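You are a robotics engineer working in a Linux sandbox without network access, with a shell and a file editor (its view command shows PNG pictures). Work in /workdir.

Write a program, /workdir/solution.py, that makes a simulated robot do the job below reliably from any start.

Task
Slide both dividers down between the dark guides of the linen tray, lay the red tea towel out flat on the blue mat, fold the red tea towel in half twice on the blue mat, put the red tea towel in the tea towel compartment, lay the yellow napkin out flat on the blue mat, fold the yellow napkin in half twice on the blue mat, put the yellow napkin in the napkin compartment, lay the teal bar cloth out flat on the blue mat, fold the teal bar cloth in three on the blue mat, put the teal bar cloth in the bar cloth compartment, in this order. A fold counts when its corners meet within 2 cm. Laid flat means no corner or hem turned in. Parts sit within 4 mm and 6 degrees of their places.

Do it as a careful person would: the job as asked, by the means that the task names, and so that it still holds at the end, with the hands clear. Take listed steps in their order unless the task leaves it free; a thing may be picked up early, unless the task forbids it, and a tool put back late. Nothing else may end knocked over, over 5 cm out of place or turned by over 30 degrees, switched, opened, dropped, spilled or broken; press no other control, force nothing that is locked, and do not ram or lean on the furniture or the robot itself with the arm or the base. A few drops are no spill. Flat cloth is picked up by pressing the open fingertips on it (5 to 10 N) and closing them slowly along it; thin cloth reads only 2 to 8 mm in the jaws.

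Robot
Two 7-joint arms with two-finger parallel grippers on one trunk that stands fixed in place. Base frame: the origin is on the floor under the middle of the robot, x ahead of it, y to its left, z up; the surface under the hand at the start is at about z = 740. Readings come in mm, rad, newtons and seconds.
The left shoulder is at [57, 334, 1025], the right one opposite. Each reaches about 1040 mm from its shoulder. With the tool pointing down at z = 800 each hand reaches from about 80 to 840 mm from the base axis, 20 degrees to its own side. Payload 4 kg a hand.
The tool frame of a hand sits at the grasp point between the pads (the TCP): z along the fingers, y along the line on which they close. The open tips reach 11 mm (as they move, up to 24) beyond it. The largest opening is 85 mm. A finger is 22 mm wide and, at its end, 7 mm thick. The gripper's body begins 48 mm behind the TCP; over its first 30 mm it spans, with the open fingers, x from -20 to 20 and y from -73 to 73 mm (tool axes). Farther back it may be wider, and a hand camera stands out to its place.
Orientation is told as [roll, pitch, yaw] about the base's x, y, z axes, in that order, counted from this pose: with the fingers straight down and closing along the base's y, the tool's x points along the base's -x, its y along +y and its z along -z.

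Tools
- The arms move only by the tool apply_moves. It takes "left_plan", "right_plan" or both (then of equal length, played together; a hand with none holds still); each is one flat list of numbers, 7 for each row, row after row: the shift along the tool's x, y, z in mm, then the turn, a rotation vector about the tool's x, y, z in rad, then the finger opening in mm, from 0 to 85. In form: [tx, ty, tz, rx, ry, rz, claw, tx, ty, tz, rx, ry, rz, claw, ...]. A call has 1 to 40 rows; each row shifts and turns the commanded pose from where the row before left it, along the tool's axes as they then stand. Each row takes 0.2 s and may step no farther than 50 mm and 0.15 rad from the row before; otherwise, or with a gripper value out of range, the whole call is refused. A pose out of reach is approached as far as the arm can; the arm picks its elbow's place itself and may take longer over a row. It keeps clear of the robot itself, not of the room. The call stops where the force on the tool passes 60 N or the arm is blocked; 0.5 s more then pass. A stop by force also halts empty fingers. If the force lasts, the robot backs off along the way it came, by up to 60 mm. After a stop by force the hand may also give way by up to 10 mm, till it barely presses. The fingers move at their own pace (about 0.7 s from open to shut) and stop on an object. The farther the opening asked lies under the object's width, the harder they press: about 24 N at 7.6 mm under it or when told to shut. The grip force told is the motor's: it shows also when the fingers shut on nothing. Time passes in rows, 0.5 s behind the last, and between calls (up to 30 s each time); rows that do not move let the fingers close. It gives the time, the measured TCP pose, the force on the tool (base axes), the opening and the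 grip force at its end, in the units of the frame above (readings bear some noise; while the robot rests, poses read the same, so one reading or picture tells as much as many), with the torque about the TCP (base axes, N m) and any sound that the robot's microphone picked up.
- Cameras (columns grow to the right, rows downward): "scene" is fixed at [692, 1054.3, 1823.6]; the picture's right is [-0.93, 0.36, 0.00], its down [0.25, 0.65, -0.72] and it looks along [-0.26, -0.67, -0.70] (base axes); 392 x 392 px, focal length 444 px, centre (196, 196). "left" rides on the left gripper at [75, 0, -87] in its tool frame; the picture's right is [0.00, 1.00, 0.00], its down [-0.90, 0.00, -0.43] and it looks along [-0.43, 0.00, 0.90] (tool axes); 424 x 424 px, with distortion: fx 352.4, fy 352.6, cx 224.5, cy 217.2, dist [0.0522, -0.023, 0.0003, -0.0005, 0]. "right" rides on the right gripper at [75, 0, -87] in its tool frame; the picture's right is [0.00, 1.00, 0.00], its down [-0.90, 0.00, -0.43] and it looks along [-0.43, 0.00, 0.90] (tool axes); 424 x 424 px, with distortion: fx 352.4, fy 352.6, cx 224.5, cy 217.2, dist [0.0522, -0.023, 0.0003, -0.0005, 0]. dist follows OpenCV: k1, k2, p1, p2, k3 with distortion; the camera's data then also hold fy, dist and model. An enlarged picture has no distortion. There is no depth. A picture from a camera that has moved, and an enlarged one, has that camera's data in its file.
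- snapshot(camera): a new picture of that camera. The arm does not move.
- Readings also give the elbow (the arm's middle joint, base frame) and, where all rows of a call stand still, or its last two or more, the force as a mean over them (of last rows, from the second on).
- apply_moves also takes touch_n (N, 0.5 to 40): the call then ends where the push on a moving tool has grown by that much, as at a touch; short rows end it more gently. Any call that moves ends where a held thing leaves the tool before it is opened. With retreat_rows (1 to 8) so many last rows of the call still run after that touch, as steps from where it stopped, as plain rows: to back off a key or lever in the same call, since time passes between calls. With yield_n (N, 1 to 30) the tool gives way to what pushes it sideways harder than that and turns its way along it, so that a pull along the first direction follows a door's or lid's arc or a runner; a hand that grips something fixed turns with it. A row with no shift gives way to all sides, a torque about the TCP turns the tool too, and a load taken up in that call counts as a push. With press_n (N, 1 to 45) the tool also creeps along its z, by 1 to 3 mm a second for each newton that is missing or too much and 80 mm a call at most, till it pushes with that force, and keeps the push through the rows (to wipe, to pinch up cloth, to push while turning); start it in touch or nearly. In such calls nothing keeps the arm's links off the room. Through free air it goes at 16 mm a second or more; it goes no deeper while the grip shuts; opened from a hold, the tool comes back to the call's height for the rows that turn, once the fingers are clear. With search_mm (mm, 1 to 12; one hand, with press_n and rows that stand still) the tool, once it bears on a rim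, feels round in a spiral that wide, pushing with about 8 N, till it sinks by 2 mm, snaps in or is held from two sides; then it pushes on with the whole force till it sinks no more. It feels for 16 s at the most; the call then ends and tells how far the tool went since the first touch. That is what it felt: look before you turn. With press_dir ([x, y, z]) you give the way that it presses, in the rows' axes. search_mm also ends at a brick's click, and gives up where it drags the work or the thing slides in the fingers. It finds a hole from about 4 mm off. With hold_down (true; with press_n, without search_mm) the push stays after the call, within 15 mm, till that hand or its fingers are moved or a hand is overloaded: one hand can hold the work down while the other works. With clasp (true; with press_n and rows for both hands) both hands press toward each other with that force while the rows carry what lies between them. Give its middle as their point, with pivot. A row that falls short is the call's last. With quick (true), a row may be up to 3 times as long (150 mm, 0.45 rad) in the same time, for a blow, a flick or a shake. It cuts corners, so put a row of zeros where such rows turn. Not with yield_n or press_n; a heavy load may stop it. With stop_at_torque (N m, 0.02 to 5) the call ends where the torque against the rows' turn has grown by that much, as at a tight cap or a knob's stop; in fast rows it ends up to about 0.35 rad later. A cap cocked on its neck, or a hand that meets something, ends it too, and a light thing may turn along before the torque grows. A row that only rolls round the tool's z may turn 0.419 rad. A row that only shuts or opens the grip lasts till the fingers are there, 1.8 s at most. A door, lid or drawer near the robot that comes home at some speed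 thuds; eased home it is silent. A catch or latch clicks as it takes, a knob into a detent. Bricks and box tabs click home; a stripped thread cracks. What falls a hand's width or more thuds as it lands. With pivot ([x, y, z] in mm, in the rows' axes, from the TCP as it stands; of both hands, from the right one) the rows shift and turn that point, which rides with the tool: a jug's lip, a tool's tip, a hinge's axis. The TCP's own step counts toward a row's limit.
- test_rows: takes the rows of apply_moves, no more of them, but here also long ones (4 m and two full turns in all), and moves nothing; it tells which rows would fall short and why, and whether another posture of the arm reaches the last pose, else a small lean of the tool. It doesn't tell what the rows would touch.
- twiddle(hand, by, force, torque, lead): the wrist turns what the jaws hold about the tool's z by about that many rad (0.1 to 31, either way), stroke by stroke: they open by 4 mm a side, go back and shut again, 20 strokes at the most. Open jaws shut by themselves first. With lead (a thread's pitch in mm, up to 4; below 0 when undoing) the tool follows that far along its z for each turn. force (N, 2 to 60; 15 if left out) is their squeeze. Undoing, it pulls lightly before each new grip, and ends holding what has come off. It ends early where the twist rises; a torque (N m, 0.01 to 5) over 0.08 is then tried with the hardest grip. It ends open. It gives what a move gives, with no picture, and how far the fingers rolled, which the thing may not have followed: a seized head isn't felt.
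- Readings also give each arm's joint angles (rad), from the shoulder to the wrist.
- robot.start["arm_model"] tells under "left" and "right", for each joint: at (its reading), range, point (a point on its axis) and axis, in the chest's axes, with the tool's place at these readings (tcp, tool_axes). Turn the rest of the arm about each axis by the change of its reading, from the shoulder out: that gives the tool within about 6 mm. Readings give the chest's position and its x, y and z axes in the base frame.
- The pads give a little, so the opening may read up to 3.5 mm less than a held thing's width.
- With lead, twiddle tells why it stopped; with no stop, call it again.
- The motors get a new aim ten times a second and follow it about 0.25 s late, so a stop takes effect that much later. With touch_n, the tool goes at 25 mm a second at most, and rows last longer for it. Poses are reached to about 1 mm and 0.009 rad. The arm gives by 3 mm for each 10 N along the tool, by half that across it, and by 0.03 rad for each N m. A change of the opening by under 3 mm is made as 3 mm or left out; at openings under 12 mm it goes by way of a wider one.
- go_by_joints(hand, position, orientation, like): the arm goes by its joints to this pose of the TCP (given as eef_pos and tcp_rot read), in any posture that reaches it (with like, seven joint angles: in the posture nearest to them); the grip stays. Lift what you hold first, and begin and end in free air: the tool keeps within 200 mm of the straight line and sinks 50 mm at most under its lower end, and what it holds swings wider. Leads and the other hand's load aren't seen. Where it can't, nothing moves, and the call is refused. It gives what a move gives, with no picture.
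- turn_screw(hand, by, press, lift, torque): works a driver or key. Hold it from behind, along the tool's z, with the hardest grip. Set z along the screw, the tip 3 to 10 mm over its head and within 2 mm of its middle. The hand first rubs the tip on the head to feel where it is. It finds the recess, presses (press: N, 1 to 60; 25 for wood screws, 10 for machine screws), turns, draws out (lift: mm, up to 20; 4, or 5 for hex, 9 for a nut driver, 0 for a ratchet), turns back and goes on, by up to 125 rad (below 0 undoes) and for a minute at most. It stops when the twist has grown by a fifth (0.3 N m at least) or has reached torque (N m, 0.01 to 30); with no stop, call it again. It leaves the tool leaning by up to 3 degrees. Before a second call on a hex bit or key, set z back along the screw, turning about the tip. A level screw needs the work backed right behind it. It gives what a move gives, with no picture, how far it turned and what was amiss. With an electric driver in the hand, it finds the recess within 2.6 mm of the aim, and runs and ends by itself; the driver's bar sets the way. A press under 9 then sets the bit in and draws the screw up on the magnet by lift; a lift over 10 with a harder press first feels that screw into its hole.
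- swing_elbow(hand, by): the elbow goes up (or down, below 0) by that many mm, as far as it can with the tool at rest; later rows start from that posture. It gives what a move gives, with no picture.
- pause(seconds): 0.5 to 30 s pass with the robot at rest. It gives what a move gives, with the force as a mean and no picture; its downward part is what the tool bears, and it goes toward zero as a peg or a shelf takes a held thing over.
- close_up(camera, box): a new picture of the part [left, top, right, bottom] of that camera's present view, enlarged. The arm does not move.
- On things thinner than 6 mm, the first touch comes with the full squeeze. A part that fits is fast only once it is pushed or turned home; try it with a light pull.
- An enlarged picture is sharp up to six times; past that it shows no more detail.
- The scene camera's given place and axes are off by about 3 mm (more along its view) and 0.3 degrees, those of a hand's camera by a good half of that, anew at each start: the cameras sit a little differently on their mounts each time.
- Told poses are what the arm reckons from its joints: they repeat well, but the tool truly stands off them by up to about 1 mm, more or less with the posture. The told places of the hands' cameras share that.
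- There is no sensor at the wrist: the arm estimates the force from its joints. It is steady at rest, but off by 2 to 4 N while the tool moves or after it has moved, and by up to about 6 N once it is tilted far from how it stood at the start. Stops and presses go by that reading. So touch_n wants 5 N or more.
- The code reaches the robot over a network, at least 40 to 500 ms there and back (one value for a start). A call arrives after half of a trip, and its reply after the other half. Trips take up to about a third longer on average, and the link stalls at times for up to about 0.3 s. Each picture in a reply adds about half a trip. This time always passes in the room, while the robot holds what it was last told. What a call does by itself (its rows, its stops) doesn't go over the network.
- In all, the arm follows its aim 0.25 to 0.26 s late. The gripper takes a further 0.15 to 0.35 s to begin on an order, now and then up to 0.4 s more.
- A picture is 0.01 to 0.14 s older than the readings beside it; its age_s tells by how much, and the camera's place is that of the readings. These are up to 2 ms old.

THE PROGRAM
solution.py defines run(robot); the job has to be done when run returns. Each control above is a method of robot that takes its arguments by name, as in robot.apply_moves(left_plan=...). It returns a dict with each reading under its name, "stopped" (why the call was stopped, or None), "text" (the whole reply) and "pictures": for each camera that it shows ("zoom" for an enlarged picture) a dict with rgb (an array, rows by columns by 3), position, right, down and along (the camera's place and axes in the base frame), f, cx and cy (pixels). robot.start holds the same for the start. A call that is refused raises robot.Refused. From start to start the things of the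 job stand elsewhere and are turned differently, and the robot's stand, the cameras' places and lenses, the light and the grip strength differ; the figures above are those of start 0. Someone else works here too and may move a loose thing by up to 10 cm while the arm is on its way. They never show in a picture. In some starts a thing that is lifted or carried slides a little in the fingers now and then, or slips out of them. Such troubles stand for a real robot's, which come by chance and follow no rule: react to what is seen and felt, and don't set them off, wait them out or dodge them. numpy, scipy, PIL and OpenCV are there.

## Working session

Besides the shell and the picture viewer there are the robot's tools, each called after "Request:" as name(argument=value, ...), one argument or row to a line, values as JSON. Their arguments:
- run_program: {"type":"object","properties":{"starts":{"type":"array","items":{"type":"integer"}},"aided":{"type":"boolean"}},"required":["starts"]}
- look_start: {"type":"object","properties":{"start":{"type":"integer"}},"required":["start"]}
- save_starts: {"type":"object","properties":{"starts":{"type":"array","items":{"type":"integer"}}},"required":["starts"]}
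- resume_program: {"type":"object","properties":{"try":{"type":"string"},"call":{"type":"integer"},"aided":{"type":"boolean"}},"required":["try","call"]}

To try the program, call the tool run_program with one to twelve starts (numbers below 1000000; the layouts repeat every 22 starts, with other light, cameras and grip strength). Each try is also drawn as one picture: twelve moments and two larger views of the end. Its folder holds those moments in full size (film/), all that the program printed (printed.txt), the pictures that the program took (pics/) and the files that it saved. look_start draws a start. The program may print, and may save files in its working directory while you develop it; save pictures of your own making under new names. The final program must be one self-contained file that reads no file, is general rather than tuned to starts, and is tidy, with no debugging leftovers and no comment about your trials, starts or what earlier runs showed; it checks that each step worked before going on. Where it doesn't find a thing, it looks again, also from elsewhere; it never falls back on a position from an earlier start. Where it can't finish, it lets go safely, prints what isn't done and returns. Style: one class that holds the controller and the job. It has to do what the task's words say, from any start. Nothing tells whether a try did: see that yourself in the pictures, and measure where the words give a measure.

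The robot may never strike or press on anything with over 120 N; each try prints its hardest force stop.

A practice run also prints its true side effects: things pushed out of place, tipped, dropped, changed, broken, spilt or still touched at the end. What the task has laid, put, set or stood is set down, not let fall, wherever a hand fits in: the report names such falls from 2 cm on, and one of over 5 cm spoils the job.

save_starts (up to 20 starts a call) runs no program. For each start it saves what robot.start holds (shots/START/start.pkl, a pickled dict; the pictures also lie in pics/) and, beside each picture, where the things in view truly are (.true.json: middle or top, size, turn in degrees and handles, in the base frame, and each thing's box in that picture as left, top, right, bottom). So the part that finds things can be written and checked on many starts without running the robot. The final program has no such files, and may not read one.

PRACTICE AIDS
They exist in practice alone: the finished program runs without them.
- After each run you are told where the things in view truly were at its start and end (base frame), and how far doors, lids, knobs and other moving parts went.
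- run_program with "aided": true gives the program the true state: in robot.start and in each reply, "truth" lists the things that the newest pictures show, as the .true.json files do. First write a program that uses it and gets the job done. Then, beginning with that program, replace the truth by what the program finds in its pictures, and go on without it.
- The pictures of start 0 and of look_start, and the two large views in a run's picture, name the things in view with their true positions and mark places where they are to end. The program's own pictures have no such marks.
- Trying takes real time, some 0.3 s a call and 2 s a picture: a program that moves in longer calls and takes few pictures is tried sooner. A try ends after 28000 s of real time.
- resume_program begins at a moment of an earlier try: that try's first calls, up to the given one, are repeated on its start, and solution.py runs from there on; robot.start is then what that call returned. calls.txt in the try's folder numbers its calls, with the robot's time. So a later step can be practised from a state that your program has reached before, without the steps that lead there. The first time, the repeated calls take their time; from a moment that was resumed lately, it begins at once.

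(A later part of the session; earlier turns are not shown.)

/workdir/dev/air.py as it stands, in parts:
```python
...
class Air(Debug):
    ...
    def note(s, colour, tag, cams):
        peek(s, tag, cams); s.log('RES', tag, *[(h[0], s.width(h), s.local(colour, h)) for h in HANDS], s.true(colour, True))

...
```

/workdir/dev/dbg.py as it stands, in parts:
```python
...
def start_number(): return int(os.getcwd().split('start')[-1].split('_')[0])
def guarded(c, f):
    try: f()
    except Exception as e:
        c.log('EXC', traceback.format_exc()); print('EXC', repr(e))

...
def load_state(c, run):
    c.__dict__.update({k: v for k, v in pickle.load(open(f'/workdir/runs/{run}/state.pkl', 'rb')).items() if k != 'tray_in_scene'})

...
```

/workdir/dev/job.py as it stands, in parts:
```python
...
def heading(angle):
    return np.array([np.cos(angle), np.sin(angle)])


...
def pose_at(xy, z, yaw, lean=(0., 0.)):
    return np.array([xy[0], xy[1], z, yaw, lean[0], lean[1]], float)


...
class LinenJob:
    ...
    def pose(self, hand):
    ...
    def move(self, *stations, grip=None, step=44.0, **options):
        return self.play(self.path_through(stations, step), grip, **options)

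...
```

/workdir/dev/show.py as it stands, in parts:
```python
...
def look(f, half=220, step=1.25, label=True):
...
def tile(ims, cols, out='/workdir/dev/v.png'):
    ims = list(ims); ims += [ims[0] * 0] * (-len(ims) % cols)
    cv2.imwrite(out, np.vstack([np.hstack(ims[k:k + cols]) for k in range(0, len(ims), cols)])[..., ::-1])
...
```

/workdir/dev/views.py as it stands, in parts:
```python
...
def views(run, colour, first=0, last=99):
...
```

Request:
run_program(
  starts=[42,43,44,45,50,53],
  aided=true,
)

```text
start 42: the program ran to its end; ended at 387 s after 174 calls; force stops 0; side effects: none; picture: runs/051_start42/film.png
truly, at the start (base frame, mm): bamboo divider middle [722.0, -53.0, 766.0], turned -66.0 degrees; bamboo divider middle [768.0, -33.0, 766.0], turned -66.0 degrees; red tea towel middle [632.0, 439.0, 759.0], its own corners [[719.0, 462.0, 741.0], [743.0, 404.0, 741.0], [679.0, 342.0, 741.0], [538.0, 476.0, 763.0]], 23% lying open; blue mat top [440.0, 10.0, 742.0], turned -90.0 degrees; tea towel compartment top [676.0, -410.0, 748.0], turned -90.0 degrees; yellow napkin middle [354.0, 432.0, 756.0], its own corners [[344.0, 520.0, 741.0], [296.0, 396.0, 742.0], [372.0, 316.0, 759.0], [412.0, 474.0, 741.0]], 33% lying open; napkin compartment top [495.0, -410.0, 748.0], turned -90.0 degrees; teal bar cloth middle [711.0, 174.0, 763.0], its own corners [[775.0, 189.0, 743.0], [706.0, 115.0, 743.0], [775.0, 168.0, 782.0], [655.0, 276.0, 743.0]], 26% lying open; bar cloth compartment top [344.0, -410.0, 748.0], turned -90.0 degrees; bamboo linen tray middle [525.0, -410.0, 764.0], turned -90.0 degrees
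truly, at the end (base frame, mm): bamboo divider middle [722.0, -53.0, 766.0], turned -66.0 degrees; bamboo divider middle [768.0, -33.0, 766.0], turned -66.0 degrees; red tea towel middle [465.0, 10.0, 743.0], its own corners [[614.0, -189.0, 743.0], [340.0, -203.0, 745.0], [321.0, 211.0, 743.0], [594.0, 222.0, 743.0]], 99% lying open; blue mat top [440.0, 10.0, 742.0], turned -90.0 degrees; tea towel compartment top [676.0, -410.0, 748.0], turned -90.0 degrees; yellow napkin middle [354.0, 432.0, 756.0], its own corners [[344.0, 520.0, 741.0], [296.0, 396.0, 742.0], [372.0, 316.0, 759.0], [412.0, 474.0, 741.0]], 33% lying open; napkin compartment top [495.0, -410.0, 748.0], turned -90.0 degrees; teal bar cloth middle [711.0, 174.0, 763.0], its own corners [[775.0, 189.0, 743.0], [706.0, 115.0, 743.0], [775.0, 168.0, 782.0], [655.0, 276.0, 743.0]], 26% lying open; bar cloth compartment top [344.0, -410.0, 748.0], turned -90.0 degrees

start 43: the program ran to its end; ended at 125 s after 58 calls; force stops 0; side effects: table napkin is still touched; picture: runs/051_start43/film.png
truly, at the start (base frame, mm): bamboo divider middle [725.0, -66.0, 766.0], turned -110.0 degrees; bamboo divider middle [772.0, -83.0, 766.0], turned -110.0 degrees; red tea towel middle [672.0, 401.0, 759.0], its own corners [[761.0, 451.0, 741.0], [792.0, 396.0, 741.0], [718.0, 306.0, 763.0], [531.0, 425.0, 741.0]], 26% lying open; blue mat top [440.0, 10.0, 742.0], turned -90.0 degrees; tea towel compartment top [676.0, -410.0, 748.0], turned -90.0 degrees; yellow napkin middle [389.0, 370.0, 756.0], its own corners [[362.0, 441.0, 741.0], [320.0, 310.0, 748.0], [397.0, 317.0, 771.0], [429.0, 441.0, 742.0]], 29% lying open; napkin compartment top [495.0, -410.0, 748.0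], turned -90.0 degrees; teal bar cloth middle [732.0, 177.0, 763.0], its own corners [[790.0, 198.0, 743.0], [723.0, 120.0, 743.0], [797.0, 173.0, 754.0], [692.0, 289.0, 746.0]], 26% lying open; bar cloth compartment top [344.0, -410.0, 748.0], turned -90.0 degrees; bamboo linen tray middle [525.0, -410.0, 764.0], turned -90.0 degrees
truly, at the end (base frame, mm): bamboo divider middle [725.0, -66.0, 766.0], turned -110.0 degrees; bamboo divider middle [772.0, -83.0, 766.0], turned -110.0 degrees; red tea towel middle [672.0, 401.0, 759.0], its own corners [[761.0, 451.0, 741.0], [792.0, 396.0, 741.0], [718.0, 306.0, 763.0], [531.0, 425.0, 741.0]], 26% lying open; blue mat top [440.0, 10.0, 742.0], turned -90.0 degrees; tea towel compartment top [676.0, -410.0, 748.0], turned -90.0 degrees; yellow napkin middle [429.0, -8.0, 895.0], its own corners [[450.0, -7.0, 807.0], [369.0, -14.0, 807.0], [411.0, -111.0, 907.0], [492.0, 32.0, 847.0]], 14% lying open; napkin compartment top [495.0, -410.0, 748.0], turned -90.0 degrees; teal bar cloth middle [732.0, 177.0, 763.0], its own corners [[790.0, 198.0, 743.0], [723.0, 120.0, 743.0], [797.0, 173.0, 754.0], [692.0, 289.0, 746.0]], 26% lying open; bar cloth compartment top [344.0, -410.0, 748.0], turned -90.0 degrees; bamboo linen tray middle [525.0, -410.0, 764.0], turned -90.0 degrees; divider rest middle [748.0, -75.0, 750.0], turned -110.0 degrees

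start 44: the program ran to its end; ended at 177 s after 104 calls; force stops 0; side effects: none; picture: runs/051_start44/film.png
truly, at the start (base frame, mm): bamboo divider middle [712.0, -68.0, 766.0], turned -89.0 degrees; bamboo divider middle [762.0, -68.0, 766.0], turned -89.0 degrees; red tea towel middle [656.0, 425.0, 757.0], its own corners [[727.0, 494.0, 741.0], [773.0, 451.0, 748.0], [735.0, 358.0, 741.0], [574.0, 442.0, 745.0]], 23% lying open; blue mat top [440.0, 10.0, 742.0], turned -90.0 degrees; tea towel compartment top [676.0, -410.0, 748.0], turned -90.0 degrees; yellow napkin middle [392.0, 437.0, 756.0], its own corners [[359.0, 529.0, 741.0], [352.0, 403.0, 742.0], [441.0, 320.0, 741.0], [436.0, 550.0, 741.0]], 37% lying open; napkin compartment top [495.0, -410.0, 748.0], turned -90.0 degrees; teal bar cloth middle [699.0, 153.0, 764.0], its own corners [[766.0, 145.0, 744.0], [678.0, 99.0, 745.0], [760.0, 135.0, 763.0], [671.0, 265.0, 743.0]], 26% lying open; bar cloth compartment top [344.0, -410.0, 748.0], turned -90.0 degrees; bamboo linen tray middle [525.0, -410.0, 764.0], turned -90.0 degrees; divider rest middle [737.0, -68.0, 750.0], turned -89.0 degrees
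truly, at the end (base frame, mm): bamboo divider middle [712.0, -68.0, 766.0], turned -89.0 degrees; bamboo divider middle [762.0, -68.0, 766.0], turned -89.0 degrees; red tea towel middle [476.0, -19.0, 745.0], its own corners [[374.0, 208.0, 743.0], [553.0, 136.0, 743.0], [594.0, -193.0, 743.0], [375.0, -193.0, 743.0]], 82% lying open; blue mat top [440.0, 10.0, 742.0], turned -90.0 degrees; tea towel compartment top [692.0, -464.0, 748.0], turned -94.0 degrees; yellow napkin middle [392.0, 437.0, 756.0], its own corners [[359.0, 529.0, 741.0], [352.0, 403.0, 742.0], [441.0, 320.0, 741.0], [436.0, 550.0, 741.0]], 37% lying open; napkin compartment top [511.0, -450.0, 748.0], turned -94.0 degrees; teal bar cloth middle [699.0, 153.0, 764.0], its own corners [[766.0, 145.0, 744.0], [678.0, 99.0, 745.0], [760.0, 135.0, 763.0], [671.0, 265.0, 743.0]], 26% lying open; bar cloth compartment top [361.0, -438.0, 748.0], turned -94.0 degrees

start 45: the program ran to its end; ended at 192 s after 87 calls; force stops 0; side effects: table napkin is still touched; picture: runs/051_start45/film.png
truly, at the start (base frame, mm): bamboo divider middle [743.0, -114.0, 766.0], turned -101.0 degrees; bamboo divider middle [792.0, -124.0, 766.0], turned -101.0 degrees; red tea towel middle [656.0, 362.0, 758.0], its own corners [[732.0, 419.0, 741.0], [763.0, 350.0, 741.0], [724.0, 280.0, 741.0], [620.0, 453.0, 742.0]], 23% lying open; blue mat top [490.0, -40.0, 742.0], turned -90.0 degrees; tea towel compartment top [726.0, -460.0, 748.0], turned -90.0 degrees; yellow napkin middle [430.0, 330.0, 755.0], its own corners [[402.0, 426.0, 741.0], [385.0, 292.0, 743.0], [434.0, 267.0, 758.0], [477.0, 432.0, 741.0]], 33% lying open; napkin compartment top [545.0, -460.0,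 748.0], turned -90.0 degrees; teal bar cloth middle [764.0, 107.0, 762.0], its own corners [[835.0, 109.0, 744.0], [753.0, 18.0, 746.0], [820.0, 66.0, 760.0], [694.0, 223.0, 746.0]], 27% lying open; bar cloth compartment top [394.0, -460.0, 748.0], turned -90.0 degrees; bamboo linen tray middle [575.0, -460.0, 764.0], turned -90.0 degrees; divider rest middle [768.0, -119.0, 750.0], turned -101.0 degrees
truly, at the end (base frame, mm): bamboo divider middle [743.0, -114.0, 766.0], turned -101.0 degrees; bamboo divider middle [792.0, -124.0, 766.0], turned -101.0 degrees; red tea towel middle [656.0, 362.0, 758.0], its own corners [[732.0, 419.0, 741.0], [763.0, 350.0, 741.0], [724.0, 280.0, 741.0], [620.0, 453.0, 742.0]], 23% lying open; blue mat top [490.0, -40.0, 742.0], turned -90.0 degrees; tea towel compartment top [726.0, -460.0, 748.0], turned -90.0 degrees; yellow napkin middle [481.0, -10.0, 921.0], its own corners [[504.0, -22.0, 831.0], [462.0, 13.0, 809.0], [425.0, 9.0, 846.0], [546.0, -34.0, 904.0]], 15% lying open; teal bar cloth middle [764.0, 107.0, 762.0], its own corners [[835.0, 109.0, 744.0], [753.0, 18.0, 746.0], [820.0, 66.0, 760.0], [694.0, 223.0, 746.0]], 27% lying open; divider rest middle [768.0, -119.0, 750.0], turned -101.0 degrees; bamboo linen tray middle [575.0, -460.0, 764.0], turned -90.0 degrees

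start 50: the program ran to its end; ended at 330 s after 163 calls; force stops 0; side effects: none; picture: runs/051_start50/film.png
truly, at the start (base frame, mm): bamboo divider middle [695.0, 100.0, 766.0], turned -96.0 degrees; bamboo divider middle [745.0, 95.0, 766.0], turned -96.0 degrees; red tea towel middle [673.0, 631.0, 757.0], its own corners [[758.0, 675.0, 741.0], [796.0, 627.0, 741.0], [730.0, 548.0, 741.0], [534.0, 645.0, 741.0]], 26% lying open; blue mat top [440.0, 210.0, 742.0], turned -90.0 degrees; tea towel compartment top [676.0, -210.0, 748.0], turned -90.0 degrees; yellow napkin middle [354.0, 641.0, 756.0], its own corners [[327.0, 733.0, 741.0], [307.0, 609.0, 742.0], [457.0, 544.0, 741.0], [392.0, 754.0, 743.0]], 37% lying open; napkin compartment top [495.0, -210.0, 748.0], turned -90.0 degrees; teal bar cloth middle [753.0, 364.0, 764.0], its own corners [[821.0, 357.0, 744.0], [735.0, 313.0, 745.0], [816.0, 349.0, 772.0], [729.0, 476.0, 743.0]], 26% lying open; bar cloth compartment top [344.0, -210.0, 748.0], turned -90.0 degrees; bamboo linen tray middle [525.0, -210.0, 764.0], turned -90.0 degrees
truly, at the end (base frame, mm): bamboo divider middle [695.0, 100.0, 766.0], turned -96.0 degrees; bamboo divider middle [745.0, 95.0, 766.0], turned -96.0 degrees; red tea towel middle [452.0, 200.0, 743.0], its own corners [[319.0, 411.0, 743.0], [596.0, 400.0, 743.0], [588.0, -10.0, 743.0], [313.0, -3.0, 743.0]], 99% lying open; blue mat top [440.0, 210.0, 742.0], turned -90.0 degrees; tea towel compartment top [676.0, -210.0, 748.0], turned -90.0 degrees; yellow napkin middle [354.0, 641.0, 756.0], its own corners [[327.0, 733.0, 741.0], [307.0, 609.0, 742.0], [457.0, 544.0, 741.0], [392.0, 754.0, 743.0]], 37% lying open;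 napkin compartment top [495.0, -210.0, 748.0], turned -90.0 degrees; teal bar cloth middle [753.0, 364.0, 764.0], its own corners [[821.0, 357.0, 744.0], [735.0, 313.0, 745.0], [816.0, 349.0, 772.0], [729.0, 476.0, 743.0]], 26% lying open; bar cloth compartment top [344.0, -210.0, 748.0], turned -90.0 degrees; divider rest middle [720.0, 98.0, 750.0], turned -96.0 degrees

start 53: the program ran to its end; ended at 136 s after 74 calls; force stops 0; side effects: bar cloth is still touched; picture: runs/051_start53/film.png
truly, at the start (base frame, mm): bamboo divider middle [666.0, -57.0, 766.0], turned -90.0 degrees; bamboo divider middle [716.0, -57.0, 766.0], turned -90.0 degrees; red tea towel middle [699.0, 417.0, 757.0], its own corners [[768.0, 482.0, 741.0], [818.0, 433.0, 756.0], [770.0, 337.0, 741.0], [578.0, 388.0, 747.0]], 23% lying open; blue mat top [440.0, 10.0, 742.0], turned -90.0 degrees; tea towel compartment top [676.0, -410.0, 748.0], turned -90.0 degrees; yellow napkin middle [418.0, 394.0, 755.0], its own corners [[353.0, 459.0, 741.0], [391.0, 345.0, 742.0], [505.0, 291.0, 741.0], [457.0, 522.0, 741.0]], 38% lying open; napkin compartment top [495.0, -410.0, 748.0], turned -90.0 degrees; teal bar cloth middle [738.0, 157.0, 761.0], its own corners [[797.0, 169.0, 753.0], [738.0, 80.0, 747.0], [804.0, 144.0, 747.0], [667.0, 253.0, 744.0]], 26% lying open; bar cloth compartment top [344.0, -410.0, 748.0], turned -90.0 degrees; divider rest middle [691.0, -57.0, 750.0], turned -90.0 degrees; bamboo linen tray middle [525.0, -410.0, 764.0], turned -90.0 degrees
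truly, at the end (base frame, mm): bamboo divider middle [666.0, -57.0, 766.0], turned -90.0 degrees; bamboo divider middle [716.0, -57.0, 766.0], turned -90.0 degrees; red tea towel middle [699.0, 417.0, 757.0], its own corners [[768.0, 482.0, 741.0], [818.0, 433.0, 756.0], [770.0, 337.0, 741.0], [578.0, 388.0, 747.0]], 23% lying open; tea towel compartment top [676.0, -410.0, 748.0], turned -90.0 degrees; yellow napkin middle [418.0, 394.0, 755.0], its own corners [[353.0, 459.0, 741.0], [391.0, 345.0, 742.0], [505.0, 291.0, 741.0], [457.0, 522.0, 741.0]], 38% lying open; napkin compartment top [495.0, -410.0, 748.0], turned -90.0 degrees; teal bar cloth middle [432.0, -32.0, 937.0], its own corners [[477.0, -25.0, 871.0], [415.0, -51.0, 775.0], [426.0, -14.0, 908.0], [440.0, 5.0, 1112.0]], 16% lying open; bar cloth compartment top [344.0, -410.0, 748.0], turned -90.0 degrees; divider rest middle [691.0, -57.0, 750.0], turned -90.0 degrees
```

```bash
cd /workdir; cat > dev/res.sh <<'E'
#!/bin/bash
cd /workdir; for r in runs/$1_*; do echo == $r; grep -E "${2:-RES|EXC|cost|stopp|REFUS|turn|reach}" $r/log.txt | grep -v "was asked" | sed -E 's/ \(0\.[0-9]+, [0-9.]+, \[\[.*//; s/^\[ *([0-9]+) +[0-9]+ +[0-9]+\]/\1/; s/ hems .* misfit/ mf/' | cut -c1-${3:-170}; done
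E
chmod +x dev/res.sh; dev/res.sh 051
```

```text
== runs/051_start42
29 RES hung 29
53 RES tip [365.  -0. 802.] miss 0.3 2 err [-1.  3.  1.] z [801. 863. 876. 877.] mf 0.02
53 turn False 0.8215926535897933 0.9178054812283949
61 RES tip [392. -54. 807.] miss 1.0 2 err [-3.  3.  1.] z [806. 867. 879. 880.] mf 0.13
61 turn True 0.02159265358979301 0.7386551403455381
64 RES at tip ('l', 3.6, (3, [68, -29, 155])) ('r', 46.1, (2, [-19, 4, -20]))
66 RES tip shut ('l', 3.6, (3, [68, -29, 156])) ('r', 1.5, (2, [-19, 1, -20]))
68 RES over ('l', 3.6, (1, [-51, 43, 149])) ('r', 1.5, (2, [-18, 1, -19]))
72 RES top 72 (np.float64(0.6157602678130272), np.float64(220.2663381651942))
73 RES hang ('l', 50.4, (3, [-74, -57, 146])) ('r', 1.5, (2, [-16, -1, -20]))
81 RES slid 1.5 (3, [-24, 3, -58])
85 RES slid 0.0 (1, [3, 36, -51])
93 RES slid 1.5 (3, [-23, -1, -64])
97 RES slid 1.5 (3, [-19, 3, -53])
101 RES slid 1.5 (3, [-20, 0, -26])
105 RES slid 0.0 (3, [-21, -1, 2])
113 RES slid 1.5 (3, [-22, 2, -42])
114 RES traced ('l', 1.5, (3, [-22, 2, -42])) ('r', 1.5, (2, [-16, -1, -20]))
114 RES traced 114 273.0
116 RES over ('l', 1.5, (3, [-20, 1, -43])) ('r', 1.5, (2, [-16, -1, -20]))
121 RES hang ('l', 1.5, (3, [-22, 3, -41])) ('r', 50.8, (2, [-22, -31, 130]))
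129 RES slid 2.0 (0, [-11, 4, -72])
133 RES slid 2.0 (0, [-6, 1, -71])
137 RES slid 2.0 (0, [-2, -1, -68])
141 RES slid 2.0 (0, [-2, 0, -57])
145 RES slid 1.5 (0, [-3, 1, -38])
149 RES slid 1.5 (0, [-3, 0, -19])
153 RES slid 0.0 (0, [-8, 40, 26])
161 RES slid 2.0 (0, [-2, 1, -50])
162 RES traced ('l', 1.5, (3, [-21, 3, -41])) ('r', 2.0, (0, [-2, 1, -50]))
162 RES traced 162 412.0
165 RES taut 364 ('l', 1.5, (3, [-20, 1, -41])) ('r', 2.0, (0, [4, 1, -49]))
167 RES down ('l', 1.5, (3, [-20, 2, -43])) ('r', 2.0, (0, [4, 0, -50]))
168 RES down ('l', 1.5, (3, [-19, 2, -42])) ('r', 2.0, (0, [4, 0, -50]))
174 RES laid [[614, -189, 743], [340, -203, 745], [321, 211, 743], [594, 222, 743]] top 747.0 open 0.99 shear 0.2
== runs/051_start43
29 RES hung 29
45 RES tip [433.  -6. 829.] miss 0.4 0 err [-0.  1.  1.] z [828. 830. 870. 927.] mf 0.02
45 turn False 1.6431853071795857 1.2422641565436356
53 RES tip [375. -15. 810.] miss 2.0 1 err [ 6. -1.  3.] z [806. 807. 847. 907.] mf 0.05
53 turn True 0.3415926535897933 0.7099941092934542
54     . apply 26  r[ 337 -186  905] w46.4 F[-0.5 -1.6  1.2] j[-1.4  1.6 -1.2  2.5  0.6  0.1  0.5] right hand out of reach, approached as far as the arm can: row 21 (row 
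55     . apply 8  r[ 341 -177  900] w46.4 F[ 1.2 -0.2  0.7] j[-1.4  1.6 -1.3  2.5  1.2  0.2 -0. ] right hand out of reach, approached as far as the arm can: row 1 (row 1:
56 RES at tip ('l', 2.4, (3, [51, 36, 82])) ('r', 46.4, (2, [51, 16, 55]))
58 RES tip shut ('l', 2.4, (3, [51, 36, 82])) ('r', 0.0, (2, [51, 17, 55]))
58 RES no tip
== runs/051_start44
29 RES hung 29
45 RES tip [385.  16. 807.] miss 1.3 2 err [-1.  1.  2.] z [805. 873. 877. 885.] mf 0.10
45 turn True -0.05840734641020706 0.9146823336989661
48 RES at tip ('l', 5.5, (1, [0, 32, 145])) ('r', 46.3, (2, [-21, 2, -20]))
50 RES tip shut ('l', 5.5, (1, [-1, 31, 144])) ('r', 1.7, (2, [-20, 0, -19]))
52 RES over ('l', 5.5, (3, [41, -54, 140])) ('r', 1.7, (2, [-21, -1, -19]))
56 RES top 56 (np.float64(0.4247866886264937), np.float64(205.70583780341153))
57 RES hang ('l', 49.9, (3, [-67, 36, 179])) ('r', 1.7, (2, [-19, 1, -20]))
65 RES slid 1.7 (3, [-7, 30, 41])
69 RES slid 1.7 (1, [14, -3, -75])
73 RES slid 1.7 (1, [18, -14, -68])
77 RES slid 1.7 (1, [21, -28, -53])
81 RES slid 0.0 (1, [25, -82, 22])
89 RES slid 1.7 (1, [18, -6, -67])
90 RES traced ('l', 1.7, (1, [18, -6, -67])) ('r', 1.7, (2, [-19, 1, -20]))
90 RES traced 90 412.0
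95 RES taut 371 ('l', 1.7, (1, [36, -16, 36])) ('r', 1.7, (2, [-19, 1, -20]))
97 RES down ('l', 1.7, (1, [35, 14, 23])) ('r', 1.7, (2, [-18, 1, -20]))
98 RES down ('l', 1.7, (1, [35, 14, 23])) ('r', 1.7, (2, [-18, 1, -20]))
104 RES laid [[374, 208, 743], [553, 136, 743], [594, -193, 743], [375, -193, 743]] top 766.0 open 0.82 shear -7.6
== runs/051_start45
29 RES hung 29
45 RES tip [503. -12. 798.] miss 1.2 0 err [1. 1. 2.] z [773. 796. 813. 866.] mf 0.20
45 turn False -2.3200000000000003 1.7399503777180882
53 RES tip [540. -50. 802.] miss 3.6 1 err [ 17. -42.  19.] z [783. 804. 824. 874.] mf 0.19
53 RES tip [541. -50. 802.] miss 3.2 1 err [ 18. -42.  19.] z [783. 804. 824. 874.] mf 0.16
53 RES tip [541. -50. 802.] miss 2.7 1 err [ 18. -42.  19.] z [783. 804. 824. 874.] mf 0.15
53 RES tip [541. -50. 802.] miss 2.2 1 err [ 18. -42.  19.] z [783. 804. 824. 874.] mf 0.14
53 RES tip [542. -50. 802.] miss 1.7 1 err [ 19. -42.  19.] z [783. 804. 824. 874.] mf 0.15
53 RES tip [541. -50. 802.] miss 3.9 1 err [ 18. -42.  19.] z [783. 804. 824. 874.] mf 0.17
53 RES tip [541. -50. 802.] miss 3.4 1 err [ 18. -42.  19.] z [783. 804. 824. 874.] mf 0.14
53 RES tip [541. -49. 802.] miss 2.9 1 err [ 18. -41.  19.] z [783. 804. 824. 874.] mf 0.13
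53 RES tip [542. -49. 802.] miss 2.4 1 err [ 19. -41.  19.] z [783. 804. 824. 874.] mf 0.12
53 RES tip [542. -49. 802.] miss 1.9 1 err [ 19. -41.  19.] z [783. 804. 824. 874.] mf 0.13
53 RES tip [541. -49. 801.] miss 4.1 1 err [ 18. -41.  18.] z [783. 804. 824. 874.] mf 0.16
53 RES tip [541. -49. 801.] miss 3.6 1 err [ 18. -41.  18.] z [783. 804. 824. 874.] mf 0.13
53 RES tip [542. -49. 801.] miss 3.2 1 err [ 19. -41.  18.] z [783. 804. 824. 874.] mf 0.12
53 RES tip [542. -49. 801.] miss 2.7 1 err [ 19. -41.  18.] z [783. 804. 824. 874.] mf 0.11
53 RES tip [542. -49. 801.] miss 2.2 1 err [ 19. -41.  18.] z [783. 804. 824. 874.] mf 0.11
53 RES tip [541. -48. 801.] miss 4.4 1 err [ 18. -40.  18.] z [783. 804. 824. 874.] mf 0.16
53 RES tip [541. -48. 801.] miss 3.9 1 err [ 18. -40.  18.] z [783. 804. 824. 874.] mf 0.13
53 RES tip [542. -48. 801.] miss 3.4 1 err [ 19. -40.  18.] z [783. 804. 824. 874.] mf 0.12
53 RES tip [542. -48. 801.] miss 2.9 1 err [ 19. -40.  18.] z [783. 804. 824. 874.] mf 0.11
53 RES tip [542. -48. 801.] miss 2.4 1 err [ 19. -40.  18.] z [783. 804. 824. 874.] mf 0.10
53 RES tip [541. -48. 801.] miss 4.7 1 err [ 18. -40.  18.] z [783. 804. 824. 874.] mf 0.17
53 RES tip [542. -47. 801.] miss 4.2 1 err [ 19. -39.  18.] z [783. 804. 824. 874.] mf 0.15
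53 RES tip [542. -47. 801.] miss 3.7 1 err [ 19. -39.  18.] z [783. 804. 824. 874.] mf 0.13
53 RES tip [542. -47. 801.] miss 3.2 1 err [ 19. -39.  18.] z [783. 804. 824. 874.] mf 0.11
53 RES tip [543. -47. 801.] miss 2.7 1 err [ 20. -39.  18.] z [783. 804. 824. 874.] mf 0.10
53 turn False 3.8031853071795862 1.6674969477468886
61 RES tip [463. -54. 787.] miss 0.6 1 err [-1. -0. -0.] z [787. 809. 824. 885.] mf 0.01
61 turn False -1.84 1.7015569425662482
69 RES tip [503. -25. 832.] miss 1.0 0 err [ 2. -0.  3.] z [808. 829. 846. 901.] mf 0.14
69 turn False -1.84 1.6547836114783676
77 RES tip [548. -47. 806.] miss 4.0 1 err [ 21. -40.  23.] z [783. 805. 820. 877.] mf 0.23
77 RES tip [548. -47. 806.] miss 4.2 1 err [ 21. -40.  23.] z [783. 805. 820. 877.] mf 0.23
77 RES tip [548. -46. 805.] miss 4.5 1 err [ 21. -39.  22.] z [783. 805. 820. 877.] mf 0.23
77 RES tip [548. -45. 805.] miss 4.7 1 err [ 21. -38.  22.] z [783. 805. 820. 877.] mf 0.23
77 RES tip [549. -45. 805.] miss 5.0 1 err [ 22. -38.  22.] z [783. 805. 820. 877.] mf 0.23
77 RES tip [548. -47. 806.] miss 3.5 1 err [ 21. -40.  23.] z [783. 805. 820. 877.] mf 0.22
77 RES tip [548. -47. 806.] miss 3.7 1 err [ 21. -40.  23.] z [783. 805. 820. 877.] mf 0.21
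77 RES tip [548. -46. 805.] miss 4.0 1 err [ 21. -39.  22.] z [783. 805. 820. 877.] mf 0.21
77 RES tip [549. -45. 805.] miss 4.2 1 err [ 22. -38.  22.] z [783. 805. 820. 877.] mf 0.19
77 RES tip [549. -45. 805.] miss 4.5 1 err [ 22. -38.  22.] z [783. 805. 820. 877.] mf 0.19
77 RES tip [548. -47. 806.] miss 3.0 1 err [ 21. -40.  23.] z [783. 805. 820. 877.] mf 0.21
77 RES tip [549. -47. 806.] miss 3.2 1 err [ 22. -40.  23.] z [783. 805. 820. 877.] mf 0.20
77 RES tip [549. -46. 805.] miss 3.5 1 err [ 22. -39.  22.] z [783. 805. 820. 877.] mf 0.18
77 RES tip [549. -45. 805.] miss 3.7 1 err [ 22. -38.  22.] z [783. 805. 820. 877.] mf 0.16
77 RES tip [549. -45. 805.] miss 4.0 1 err [ 22. -38.  22.] z [783. 805. 820. 877.] mf 0.15
77 RES tip [549. -47. 806.] miss 2.5 1 err [ 22. -40.  23.] z [783. 805. 820. 877.] mf 0.22
77 RES tip [549. -47. 806.] miss 2.7 1 err [ 22. -40.  23.] z [783. 805. 820. 877.] mf 0.17
77 RES tip [549. -46. 805.] miss 3.0 1 err [ 22. -39.  22.] z [783. 805. 820. 877.] mf 0.14
77 RES tip [549. -45. 805.] miss 3.2 1 err [ 22. -38.  22.] z [783. 805. 820. 877.] mf 0.12
77 RES tip [550. -44. 805.] miss 3.5 1 err [ 23. -37.  22.] z [783. 805. 820. 877.] mf 0.11
77 RES tip [549. -47. 806.] miss 2.0 1 err [ 22. -40.  23.] z [783. 805. 820. 877.] mf 0.20
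77 RES tip [549. -46. 806.] miss 2.2 1 err [ 22. -39.  23.] z [783. 805. 820. 877.] mf 0.15
77 RES tip [549. -46. 805.] miss 2.5 1 err [ 22. -39.  22.] z [783. 805. 820. 877.] mf 0.12
77 RES tip [550. -45. 805.] miss 2.7 1 err [ 23. -38.  22.] z [783. 805. 820. 877.] mf 0.09
77 RES tip [550. -44. 805.] miss 3.0 1 err [ 23. -37.  22.] z [783. 805. 820. 877.] mf 0.08
77 turn False 3.963185307179586 1.642047457036988
85 RES tip [473. -60. 784.] miss 0.9 1 err [-0.  0. -1.] z [785. 808. 821. 886.] mf 0.01
85 turn False -2.08 1.7523177005496364
87 RES no tip
== runs/051_start50
29 RES hung 29
41 RES tip [458.  50. 843.] miss 1.7 0 err [1. 3. 2.] z [ 841.  842.  955. 1012.] mf 0.39
41 turn True 0.3415926535897933 1.172516001215289
44 RES at tip ('l', 3.7, (2, [-52, 55, 60])) ('r', 46.5, (0, [-21, -2, -22]))
46 RES tip shut ('l', 3.7, (2, [-52, 56, 58])) ('r', 1.6, (0, [-21, 0, -22]))
48 RES over ('l', 3.7, (2, [-84, -2, 72])) ('r', 1.6, (0, [-20, 0, -22]))
52 RES top 52 (np.float64(0.43332498930447283), np.float64(217.38990429994806))
53 RES hang ('l', 49.9, (1, [-79, 1, 93])) ('r', 1.6, (0, [-19, 0, -22]))
61 RES slid 1.6 (1, [-24, 1, -74])
65 RES slid 0.0 (3, [16, 64, 45])
73 RES slid 1.6 (1, [-24, 0, -73])
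77 RES slid 1.6 (1, [-18, 3, -67])
81 RES slid 1.9 (1, [-18, 0, -46])
85 RES slid 1.9 (1, [-19, 1, -24])
89 RES slid 1.6 (1, [-22, 1, -3])
93 RES slid 0.0 (1, [-27, 1, 13])
101 RES slid 1.9 (1, [-18, 0, -27])
102 RES traced ('l', 1.9, (1, [-18, 0, -27])) ('r', 1.6, (0, [-19, -1, -22]))
102 RES traced 102 273.0
104 RES over ('l', 1.9, (1, [-19, 0, -27])) ('r', 1.6, (0, [-18, 0, -22]))
109 RES hang ('l', 1.9, (1, [-19, -1, -27])) ('r', 49.9, (0, [-44, -45, 176]))
117 RES slid 1.9 (2, [-25, 1, -73])
121 RES slid 1.9 (2, [-20, 5, -72])
125 RES slid 1.9 (2, [-19, 2, -71])
129 RES slid 1.9 (2, [-18, 3, -63])
133 RES slid 1.6 (2, [-19, 0, -46])
137 RES slid 1.9 (2, [-20, 0, -24])
141 RES slid 1.6 (2, [-22, 0, -7])
142     . apply 1  r[442 -44 882] w49.9 F[ 2.5 -1.2 -0.6] j[ 0.4  1.2  0.7  2.1 -1.7  2.   3.1] right hand out of reach, approached as far as the arm can: row 1 (row 1: j
149 RES slid 1.9 (2, [-17, 0, -31])
150 RES traced ('l', 1.9, (1, [-19, -1, -27])) ('r', 1.9, (2, [-17, 0, -31]))
150 RES traced 150 412.0
154 RES taut 372 ('l', 1.9, (1, [-19, 1, -26])) ('r', 1.6, (2, [-16, 0, -28]))
156 RES down ('l', 1.9, (1, [-18, 1, -27])) ('r', 1.6, (2, [-16, 0, -29]))
157 RES down ('l', 1.9, (1, [-17, 0, -27])) ('r', 1.6, (2, [-16, 0, -29]))
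163 RES laid [[319, 411, 743], [596, 400, 743], [588, -10, 743], [313, -3, 743]] top 748.0 open 0.99 shear -0.8
== runs/051_start53
29 RES hung 29
45 RES tip [419. -27. 808.] miss 1.8 3 err [ 2. -2.  1.] z [805. 807. 875. 899.] mf 0.01
45 turn False 0.981592653589793 1.1486131905630792
53 RES tip [450. -36. 806.] miss 0.8 3 err [2. 2. 0.] z [804. 806. 871. 895.] mf 0.04
53 turn True 0.10159265358979308 0.49362841843503613
56 RES at tip ('l', 7.6, (2, [16, -26, 47])) ('r', 45.9, (3, [-19, -1, -18]))
58 RES tip shut ('l', 7.6, (2, [15, -27, 47])) ('r', 2.8, (3, [-19, 0, -18]))
60 RES over ('l', 7.3, (2, [21, -24, 47])) ('r', 2.8, (3, [-19, 0, -17]))
64 RES top 64 (np.float64(0.6310404945200325), np.float64(121.77782677484801))
65 RES hang ('l', 50.7, (2, [-10, -16, 136])) ('r', 2.8, (3, [-19, 0, -18]))
73 RES slid 0.0 (2, [23, 14, 3])
74 RES traced ('l', 0.0, (2, [23, 14, 3])) ('r', 2.8, (3, [-19, 0, -18]))
74 RES no trace
```

```bash
cd /workdir
python3 - <<'P'
import sys; sys.path.insert(0,'/workdir/dev')
from show import *
from views import views
def pe(r,ks): return [cv2.resize(cv2.imread(f'runs/{r}/peek{k:02d}.png')[...,::-1],(300,300),interpolation=cv2.INTER_AREA) for k in ks]
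ims=pe('051_start44',[1,4,5,7])+pe('051_start53',[4,5])+views('051_start45','yellow',3,9)
for r in ('42','50'):
    ims.append(cv2.resize(look(sorted(glob.glob(f'runs/051_start{r}/look*.pkl'))[-1],half=240,step=1.6,label=False),(300,300)))
ims+=pe('051_start42',[4,7,8,11])
tile(ims,6)
P
grep -E "apply" runs/051_start50/log.txt | sed -n '/^\[10[3-9]/p;/^\[11[0-5]/p;/^\[14[1-3]/p' | cut -c1-200; grep -E "RES (hang|slid|top)" runs/051_start44/log.txt runs/051_start53/log.txt | grep -E "hang" | cut -c 1-330
```

```text
[103   205  439]     . apply 12  l[ 440  192 1225] w1.9 F[ 0.3  0.3 -0.8] j[-0.5  0.4 -1.1  1.   0.1  1.8  1. ] r[ 439    2 1164] w1.6 F[ 2.4 -1.1 -0.1] j[ 0.3  0.3 -0.2  1.3 -0.4  1.3 -2. ]
[105   207  444]     . apply 1  r[ 439    1 1164] w49.9 F[ 2.3 -1.  -0.1] j[ 0.3  0.3 -0.2  1.3 -0.4  1.3 -2. ]
[106   209  447]     . apply 3  r[ 439 -119 1184] w49.9 F[ 1.6 -0.4 -1. ] j[ 0.1  0.2 -0.1  1.4 -0.5  1.5 -1.8]
[107   216  467]     . apply 34  l[ 440  107 1254] w1.9 F[ 0.   0.9 -0.4] j[ 0.1  0.3 -0.4  0.9 -0.1  1.8 -2.1] r[ 440  -74 1085] w49.9 F[ 1.5 -2.1  0.8] j[-0.5  0.6 -0.5  2.  -1.3  1.3  2.5]
[108   218  470]     . apply 5  l[ 440  107 1254] w1.9 F[0.1 1.3 0.5] j[ 0.1  0.3 -0.4  0.9 -0.1  1.8 -2.1]
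[110   219  474]     . apply 1  r[ 439  -54 1084] w49.9 F[ 2.  -1.3  0.5] j[-0.5  0.6 -0.5  2.  -1.3  1.2  2.5]
[111   221  479]     . apply 3  r[ 440   -5 1192] w49.9 F[ 1.5 -0.4  0.2] j[-0.4  0.4 -0.6  1.9 -1.4  1.2  2.2]
[112   224  484]     . apply 5  r[ 439   83 1192] w49.9 F[ 3.2 -2.6 -0.4] j[-0.2  0.4 -0.7  1.9 -1.5  1.   2.2]
[113   226  489]     . apply 1  r[ 439   83 1192] w3.7 F[ 3.2 -2.5 -0.3] j[-0.2  0.4 -0.7  1.9 -1.5  1.   2.2]
[114   228  493]     . apply 1  r[ 439   83 1192] w8.7 F[ 3.1 -2.5 -0.4] j[-0.2  0.4 -0.7  1.9 -1.5  1.   2.2]
[115   233  509]     . apply 24  r[440  82 868] w8.7 F[ 3.3 -1.1  0.1] j[ 0.3  1.1  0.1  2.  -1.8  1.5  3.1]
[142   291  669]     . apply 1  r[442 -44 882] w49.9 F[ 2.5 -1.2 -0.6] j[ 0.4  1.2  0.7  2.1 -1.7  2.   3.1] right hand out of reach, approached as far as the arm can: row 1 (row 1: joint 6, 7 at its 
[143   294  679]     . apply 8  r[ 440   -4 1191] w49.9 F[ 2.2 -0.8  1.2] j[ 0.4  0.3  0.4  1.9 -1.6  1.6  2.2]
runs/051_start44/log.txt:[ 57   105  207] RES hang ('l', 49.9, (3, [-67, 36, 179])) ('r', 1.7, (2, [-19, 1, -20])) (0.11, 1262.0, [[396, -72, 782], [526, 9, 891], [440, 9, 1258], [404, -19, 993]])
runs/051_start53/log.txt:[ 65   125  277] RES hang ('l', 50.7, (2, [-10, -16, 136])) ('r', 2.8, (3, [-19, 0, -18])) (0.18, 1112.0, [[497, -1, 877], [424, -56, 774], [458, 16, 909], [440, 5, 1112]])
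```

View /workdir/dev/v.png

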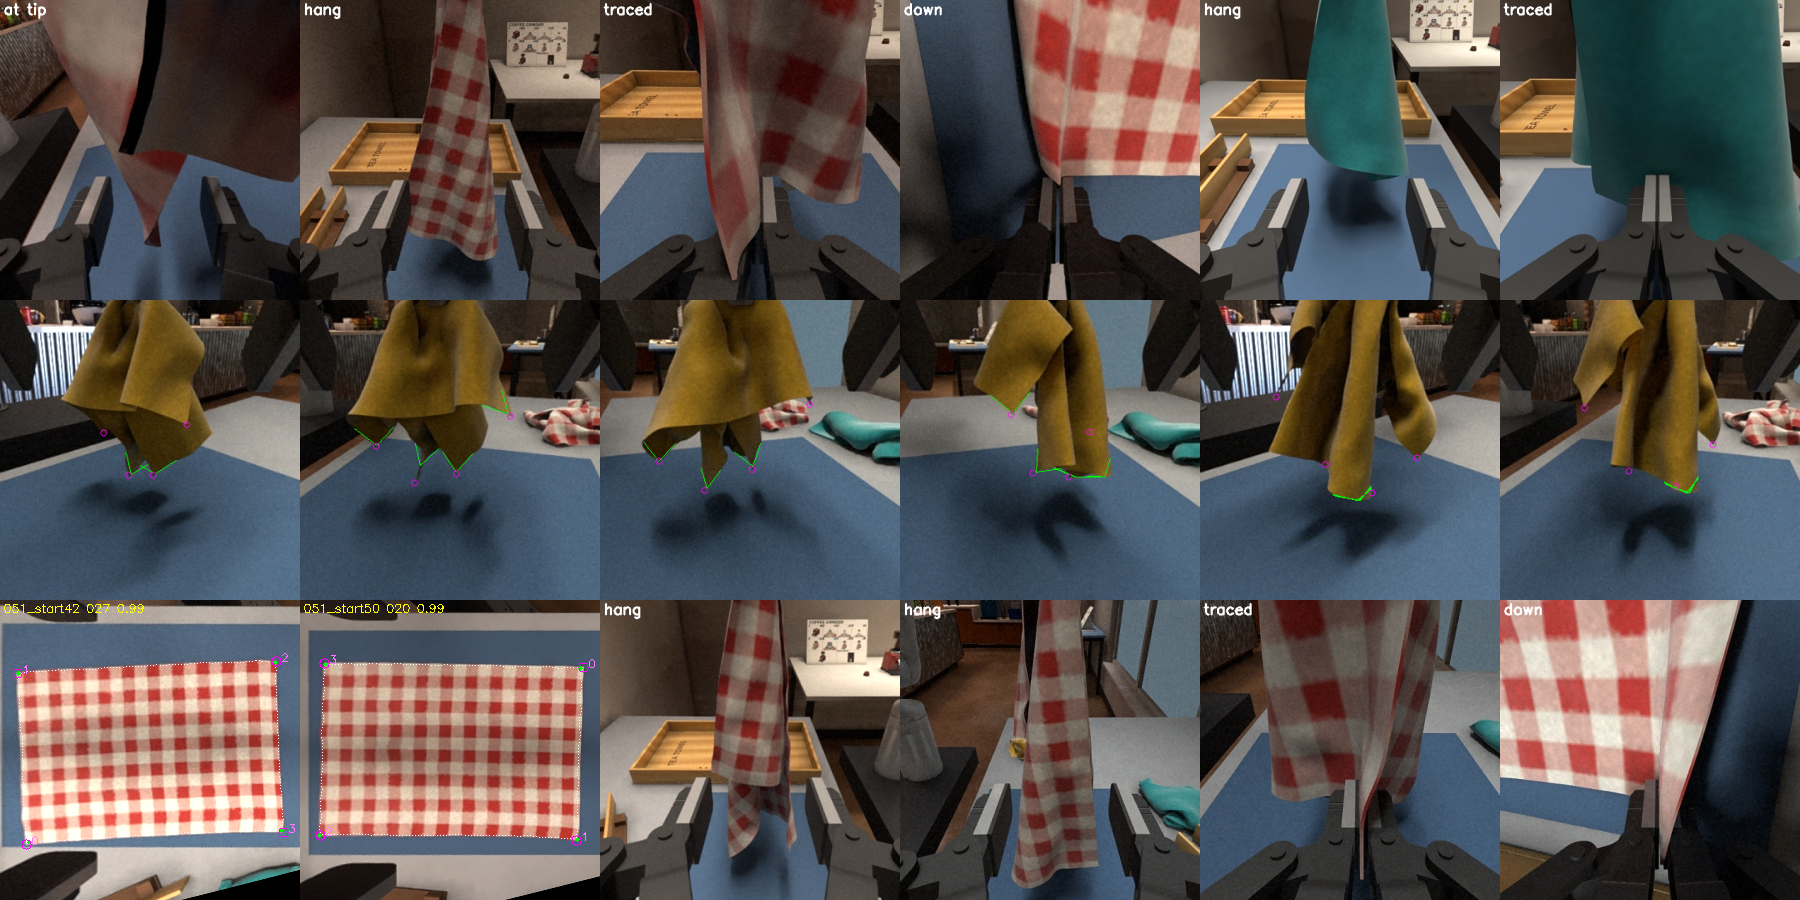

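```bash
cd /workdir; cat > solution.py <<'E'
import sys; sys.path.insert(0, '/workdir/dev')
from air import *
def run(robot):
    n = start_number(); c = Air(robot); colour = ['red', 'yellow', 'red', 'yellow', 'red', 'teal'][n % 6]; load_state(c, f'051_start{n}'); c.grip = dict(left=50, right=0)
    def go():
        top = c.pose('right')
        def views(tag):
            for az in (1.57, 2.5):
                out = heading(az)
                c.move({'left': pose_at(top[:2] + 70 * out, top[2] - 85, az, 1.45 * out)}, grip=85); c.note(colour, tag, ['left'])
        views('as is')
        c.move({'right': pose_at(top, top[2], top[3], (0, -1.0))}); views('lean 1')
        c.move({'right': pose_at(top, top[2], top[3], (0, -.2))}); views('lean .2')
    guarded(c, go)
E
```

```text
(no output)
```

Request:
resume_program(
  try="051_start53",
  call=64,
  aided=true,
)

```text
start 53: the program ran to its end; ended at 143 s after 14 calls; force stops 0; side effects: bar cloth is still touched; picture: runs/052_start53/film.png
truly, at the start (base frame, mm): bamboo divider middle [666.0, -57.0, 766.0], turned -90.0 degrees; bamboo divider middle [716.0, -57.0, 766.0], turned -90.0 degrees; red tea towel middle [699.0, 417.0, 757.0], its own corners [[768.0, 482.0, 741.0], [818.0, 433.0, 756.0], [770.0, 337.0, 741.0], [578.0, 388.0, 747.0]], 23% lying open; blue mat top [440.0, 10.0, 742.0], turned -90.0 degrees; tea towel compartment top [676.0, -410.0, 748.0], turned -90.0 degrees; yellow napkin middle [418.0, 394.0, 755.0], its own corners [[353.0, 459.0, 741.0], [391.0, 345.0, 742.0], [505.0, 291.0, 741.0], [457.0, 522.0, 741.0]], 38% lying open; napkin compartment top [495.0, -410.0, 748.0], turned -90.0 degrees; teal bar cloth middle [738.0, 157.0, 761.0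], its own corners [[797.0, 169.0, 753.0], [738.0, 80.0, 747.0], [804.0, 144.0, 747.0], [667.0, 253.0, 744.0]], 26% lying open; bar cloth compartment top [344.0, -410.0, 748.0], turned -90.0 degrees; divider rest middle [691.0, -57.0, 750.0], turned -90.0 degrees; bamboo linen tray middle [525.0, -410.0, 764.0], turned -90.0 degrees
truly, at the end (base frame, mm): bamboo divider middle [666.0, -57.0, 766.0], turned -90.0 degrees; bamboo divider middle [716.0, -57.0, 766.0], turned -90.0 degrees; red tea towel middle [699.0, 417.0, 757.0], its own corners [[768.0, 482.0, 741.0], [818.0, 433.0, 756.0], [770.0, 337.0, 741.0], [578.0, 388.0, 747.0]], 23% lying open; blue mat top [440.0, 10.0, 742.0], turned -90.0 degrees; tea towel compartment top [676.0, -410.0, 748.0], turned -90.0 degrees; yellow napkin middle [418.0, 394.0, 755.0], its own corners [[353.0, 459.0, 741.0], [391.0, 345.0, 742.0], [505.0, 291.0, 741.0], [457.0, 522.0, 741.0]], 38% lying open; napkin compartment top [495.0, -410.0, 748.0], turned -90.0 degrees; teal bar cloth middle [438.0, -25.0, 948.0], its own corners [[481.0, -19.0, 879.0], [417.0, -46.0, 786.0], [449.0, 5.0, 919.0], [442.0, 16.0, 1108.0]], 18% lying open; bar cloth compartment top [344.0, -410.0, 748.0], turned -90.0 degrees; divider rest middle [691.0, -57.0, 750.0], turned -90.0 degrees
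```

Request:
resume_program(
  try="051_start44",
  call=56,
  aided=true,
)

```text
start 44: the program ran to its end; ended at 127 s after 14 calls; force stops 0; side effects: check towel is still touched; picture: runs/053_start44/film.png
truly, at the start (base frame, mm): bamboo divider middle [712.0, -68.0, 766.0], turned -89.0 degrees; bamboo divider middle [762.0, -68.0, 766.0], turned -89.0 degrees; red tea towel middle [656.0, 425.0, 757.0], its own corners [[727.0, 494.0, 741.0], [773.0, 451.0, 748.0], [735.0, 358.0, 741.0], [574.0, 442.0, 745.0]], 23% lying open; blue mat top [440.0, 10.0, 742.0], turned -90.0 degrees; tea towel compartment top [676.0, -410.0, 748.0], turned -90.0 degrees; yellow napkin middle [392.0, 437.0, 756.0], its own corners [[359.0, 529.0, 741.0], [352.0, 403.0, 742.0], [441.0, 320.0, 741.0], [436.0, 550.0, 741.0]], 37% lying open; napkin compartment top [495.0, -410.0, 748.0], turned -90.0 degrees; teal bar cloth middle [699.0, 153.0, 764.0], its own corners [[766.0, 145.0, 744.0], [678.0, 99.0, 745.0], [760.0, 135.0, 763.0], [671.0, 265.0, 743.0]], 26% lying open; bar cloth compartment top [344.0, -410.0, 748.0], turned -90.0 degrees; bamboo linen tray middle [525.0, -410.0, 764.0], turned -90.0 degrees; divider rest middle [737.0, -68.0, 750.0], turned -89.0 degrees
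truly, at the end (base frame, mm): bamboo divider middle [712.0, -68.0, 766.0], turned -89.0 degrees; bamboo divider middle [762.0, -68.0, 766.0], turned -89.0 degrees; red tea towel middle [437.0, -28.0, 1019.0], its own corners [[396.0, -77.0, 789.0], [521.0, 8.0, 895.0], [441.0, 14.0, 1255.0], [413.0, -12.0, 998.0]], 11% lying open; blue mat top [440.0, 10.0, 742.0], turned -90.0 degrees; tea towel compartment top [676.0, -410.0, 748.0], turned -90.0 degrees; yellow napkin middle [392.0, 437.0, 756.0], its own corners [[359.0, 529.0, 741.0], [352.0, 403.0, 742.0], [441.0, 320.0, 741.0], [436.0, 550.0, 741.0]], 37% lying open; napkin compartment top [495.0, -410.0, 748.0], turned -90.0 degrees; teal bar cloth middle [699.0, 153.0, 764.0], its own corners [[766.0, 145.0, 744.0], [678.0, 99.0, 745.0], [760.0, 135.0, 763.0], [671.0, 265.0, 743.0]], 26% lying open; bar cloth compartment top [344.0, -410.0, 748.0], turned -90.0 degrees
```

```bash
cd /workdir; ls runs | tail -2; python3 - <<'P'
import sys; sys.path.insert(0,'/workdir/dev')
from show import *
rs=sorted(os.listdir('runs'))[-2:]
tile([cv2.resize(cv2.imread(f)[...,::-1],(300,300),interpolation=cv2.INTER_AREA) for r in rs for f in sorted(glob.glob(f'runs/{r}/peek*.png'))],6)
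P
grep -h RES runs/05[23]*/log.txt | sed -E 's/.*RES (.*) \(.l.*\(0\.[0-9]+, [0-9.]+,/\1/'
```

```text
052_start53
053_start44
as is [[495, 0, 876], [422, -57, 774], [456, 16, 908], [440, 5, 1112]])
as is [[495, -2, 876], [417, -51, 774], [457, 16, 909], [440, 5, 1112]])
lean 1 [[512, 21, 885], [416, -46, 763], [456, 18, 896], [440, -5, 1112]])
lean 1 [[515, 17, 886], [414, -44, 762], [462, 14, 896], [440, -5, 1112]])
lean .2 [[478, -11, 878], [426, -54, 787], [442, 6, 919], [442, 15, 1109]])
lean .2 [[481, -19, 879], [418, -46, 786], [448, 5, 919], [442, 16, 1108]])
as is [[400, -74, 782], [525, 16, 891], [440, 9, 1258], [405, -21, 993]])
as is [[400, -75, 782], [525, 16, 892], [440, 9, 1257], [405, -21, 992]])
lean 1 [[480, -67, 762], [414, 63, 874], [440, -6, 1258], [419, 1, 984]])
lean 1 [[481, -67, 763], [418, 63, 874], [440, -6, 1258], [420, 1, 984]])
lean .2 [[400, -79, 789], [520, 15, 895], [441, 14, 1255], [413, -13, 998]])
lean .2 [[396, -77, 789], [521, 8, 894], [441, 14, 1255], [413, -12, 998]])
```

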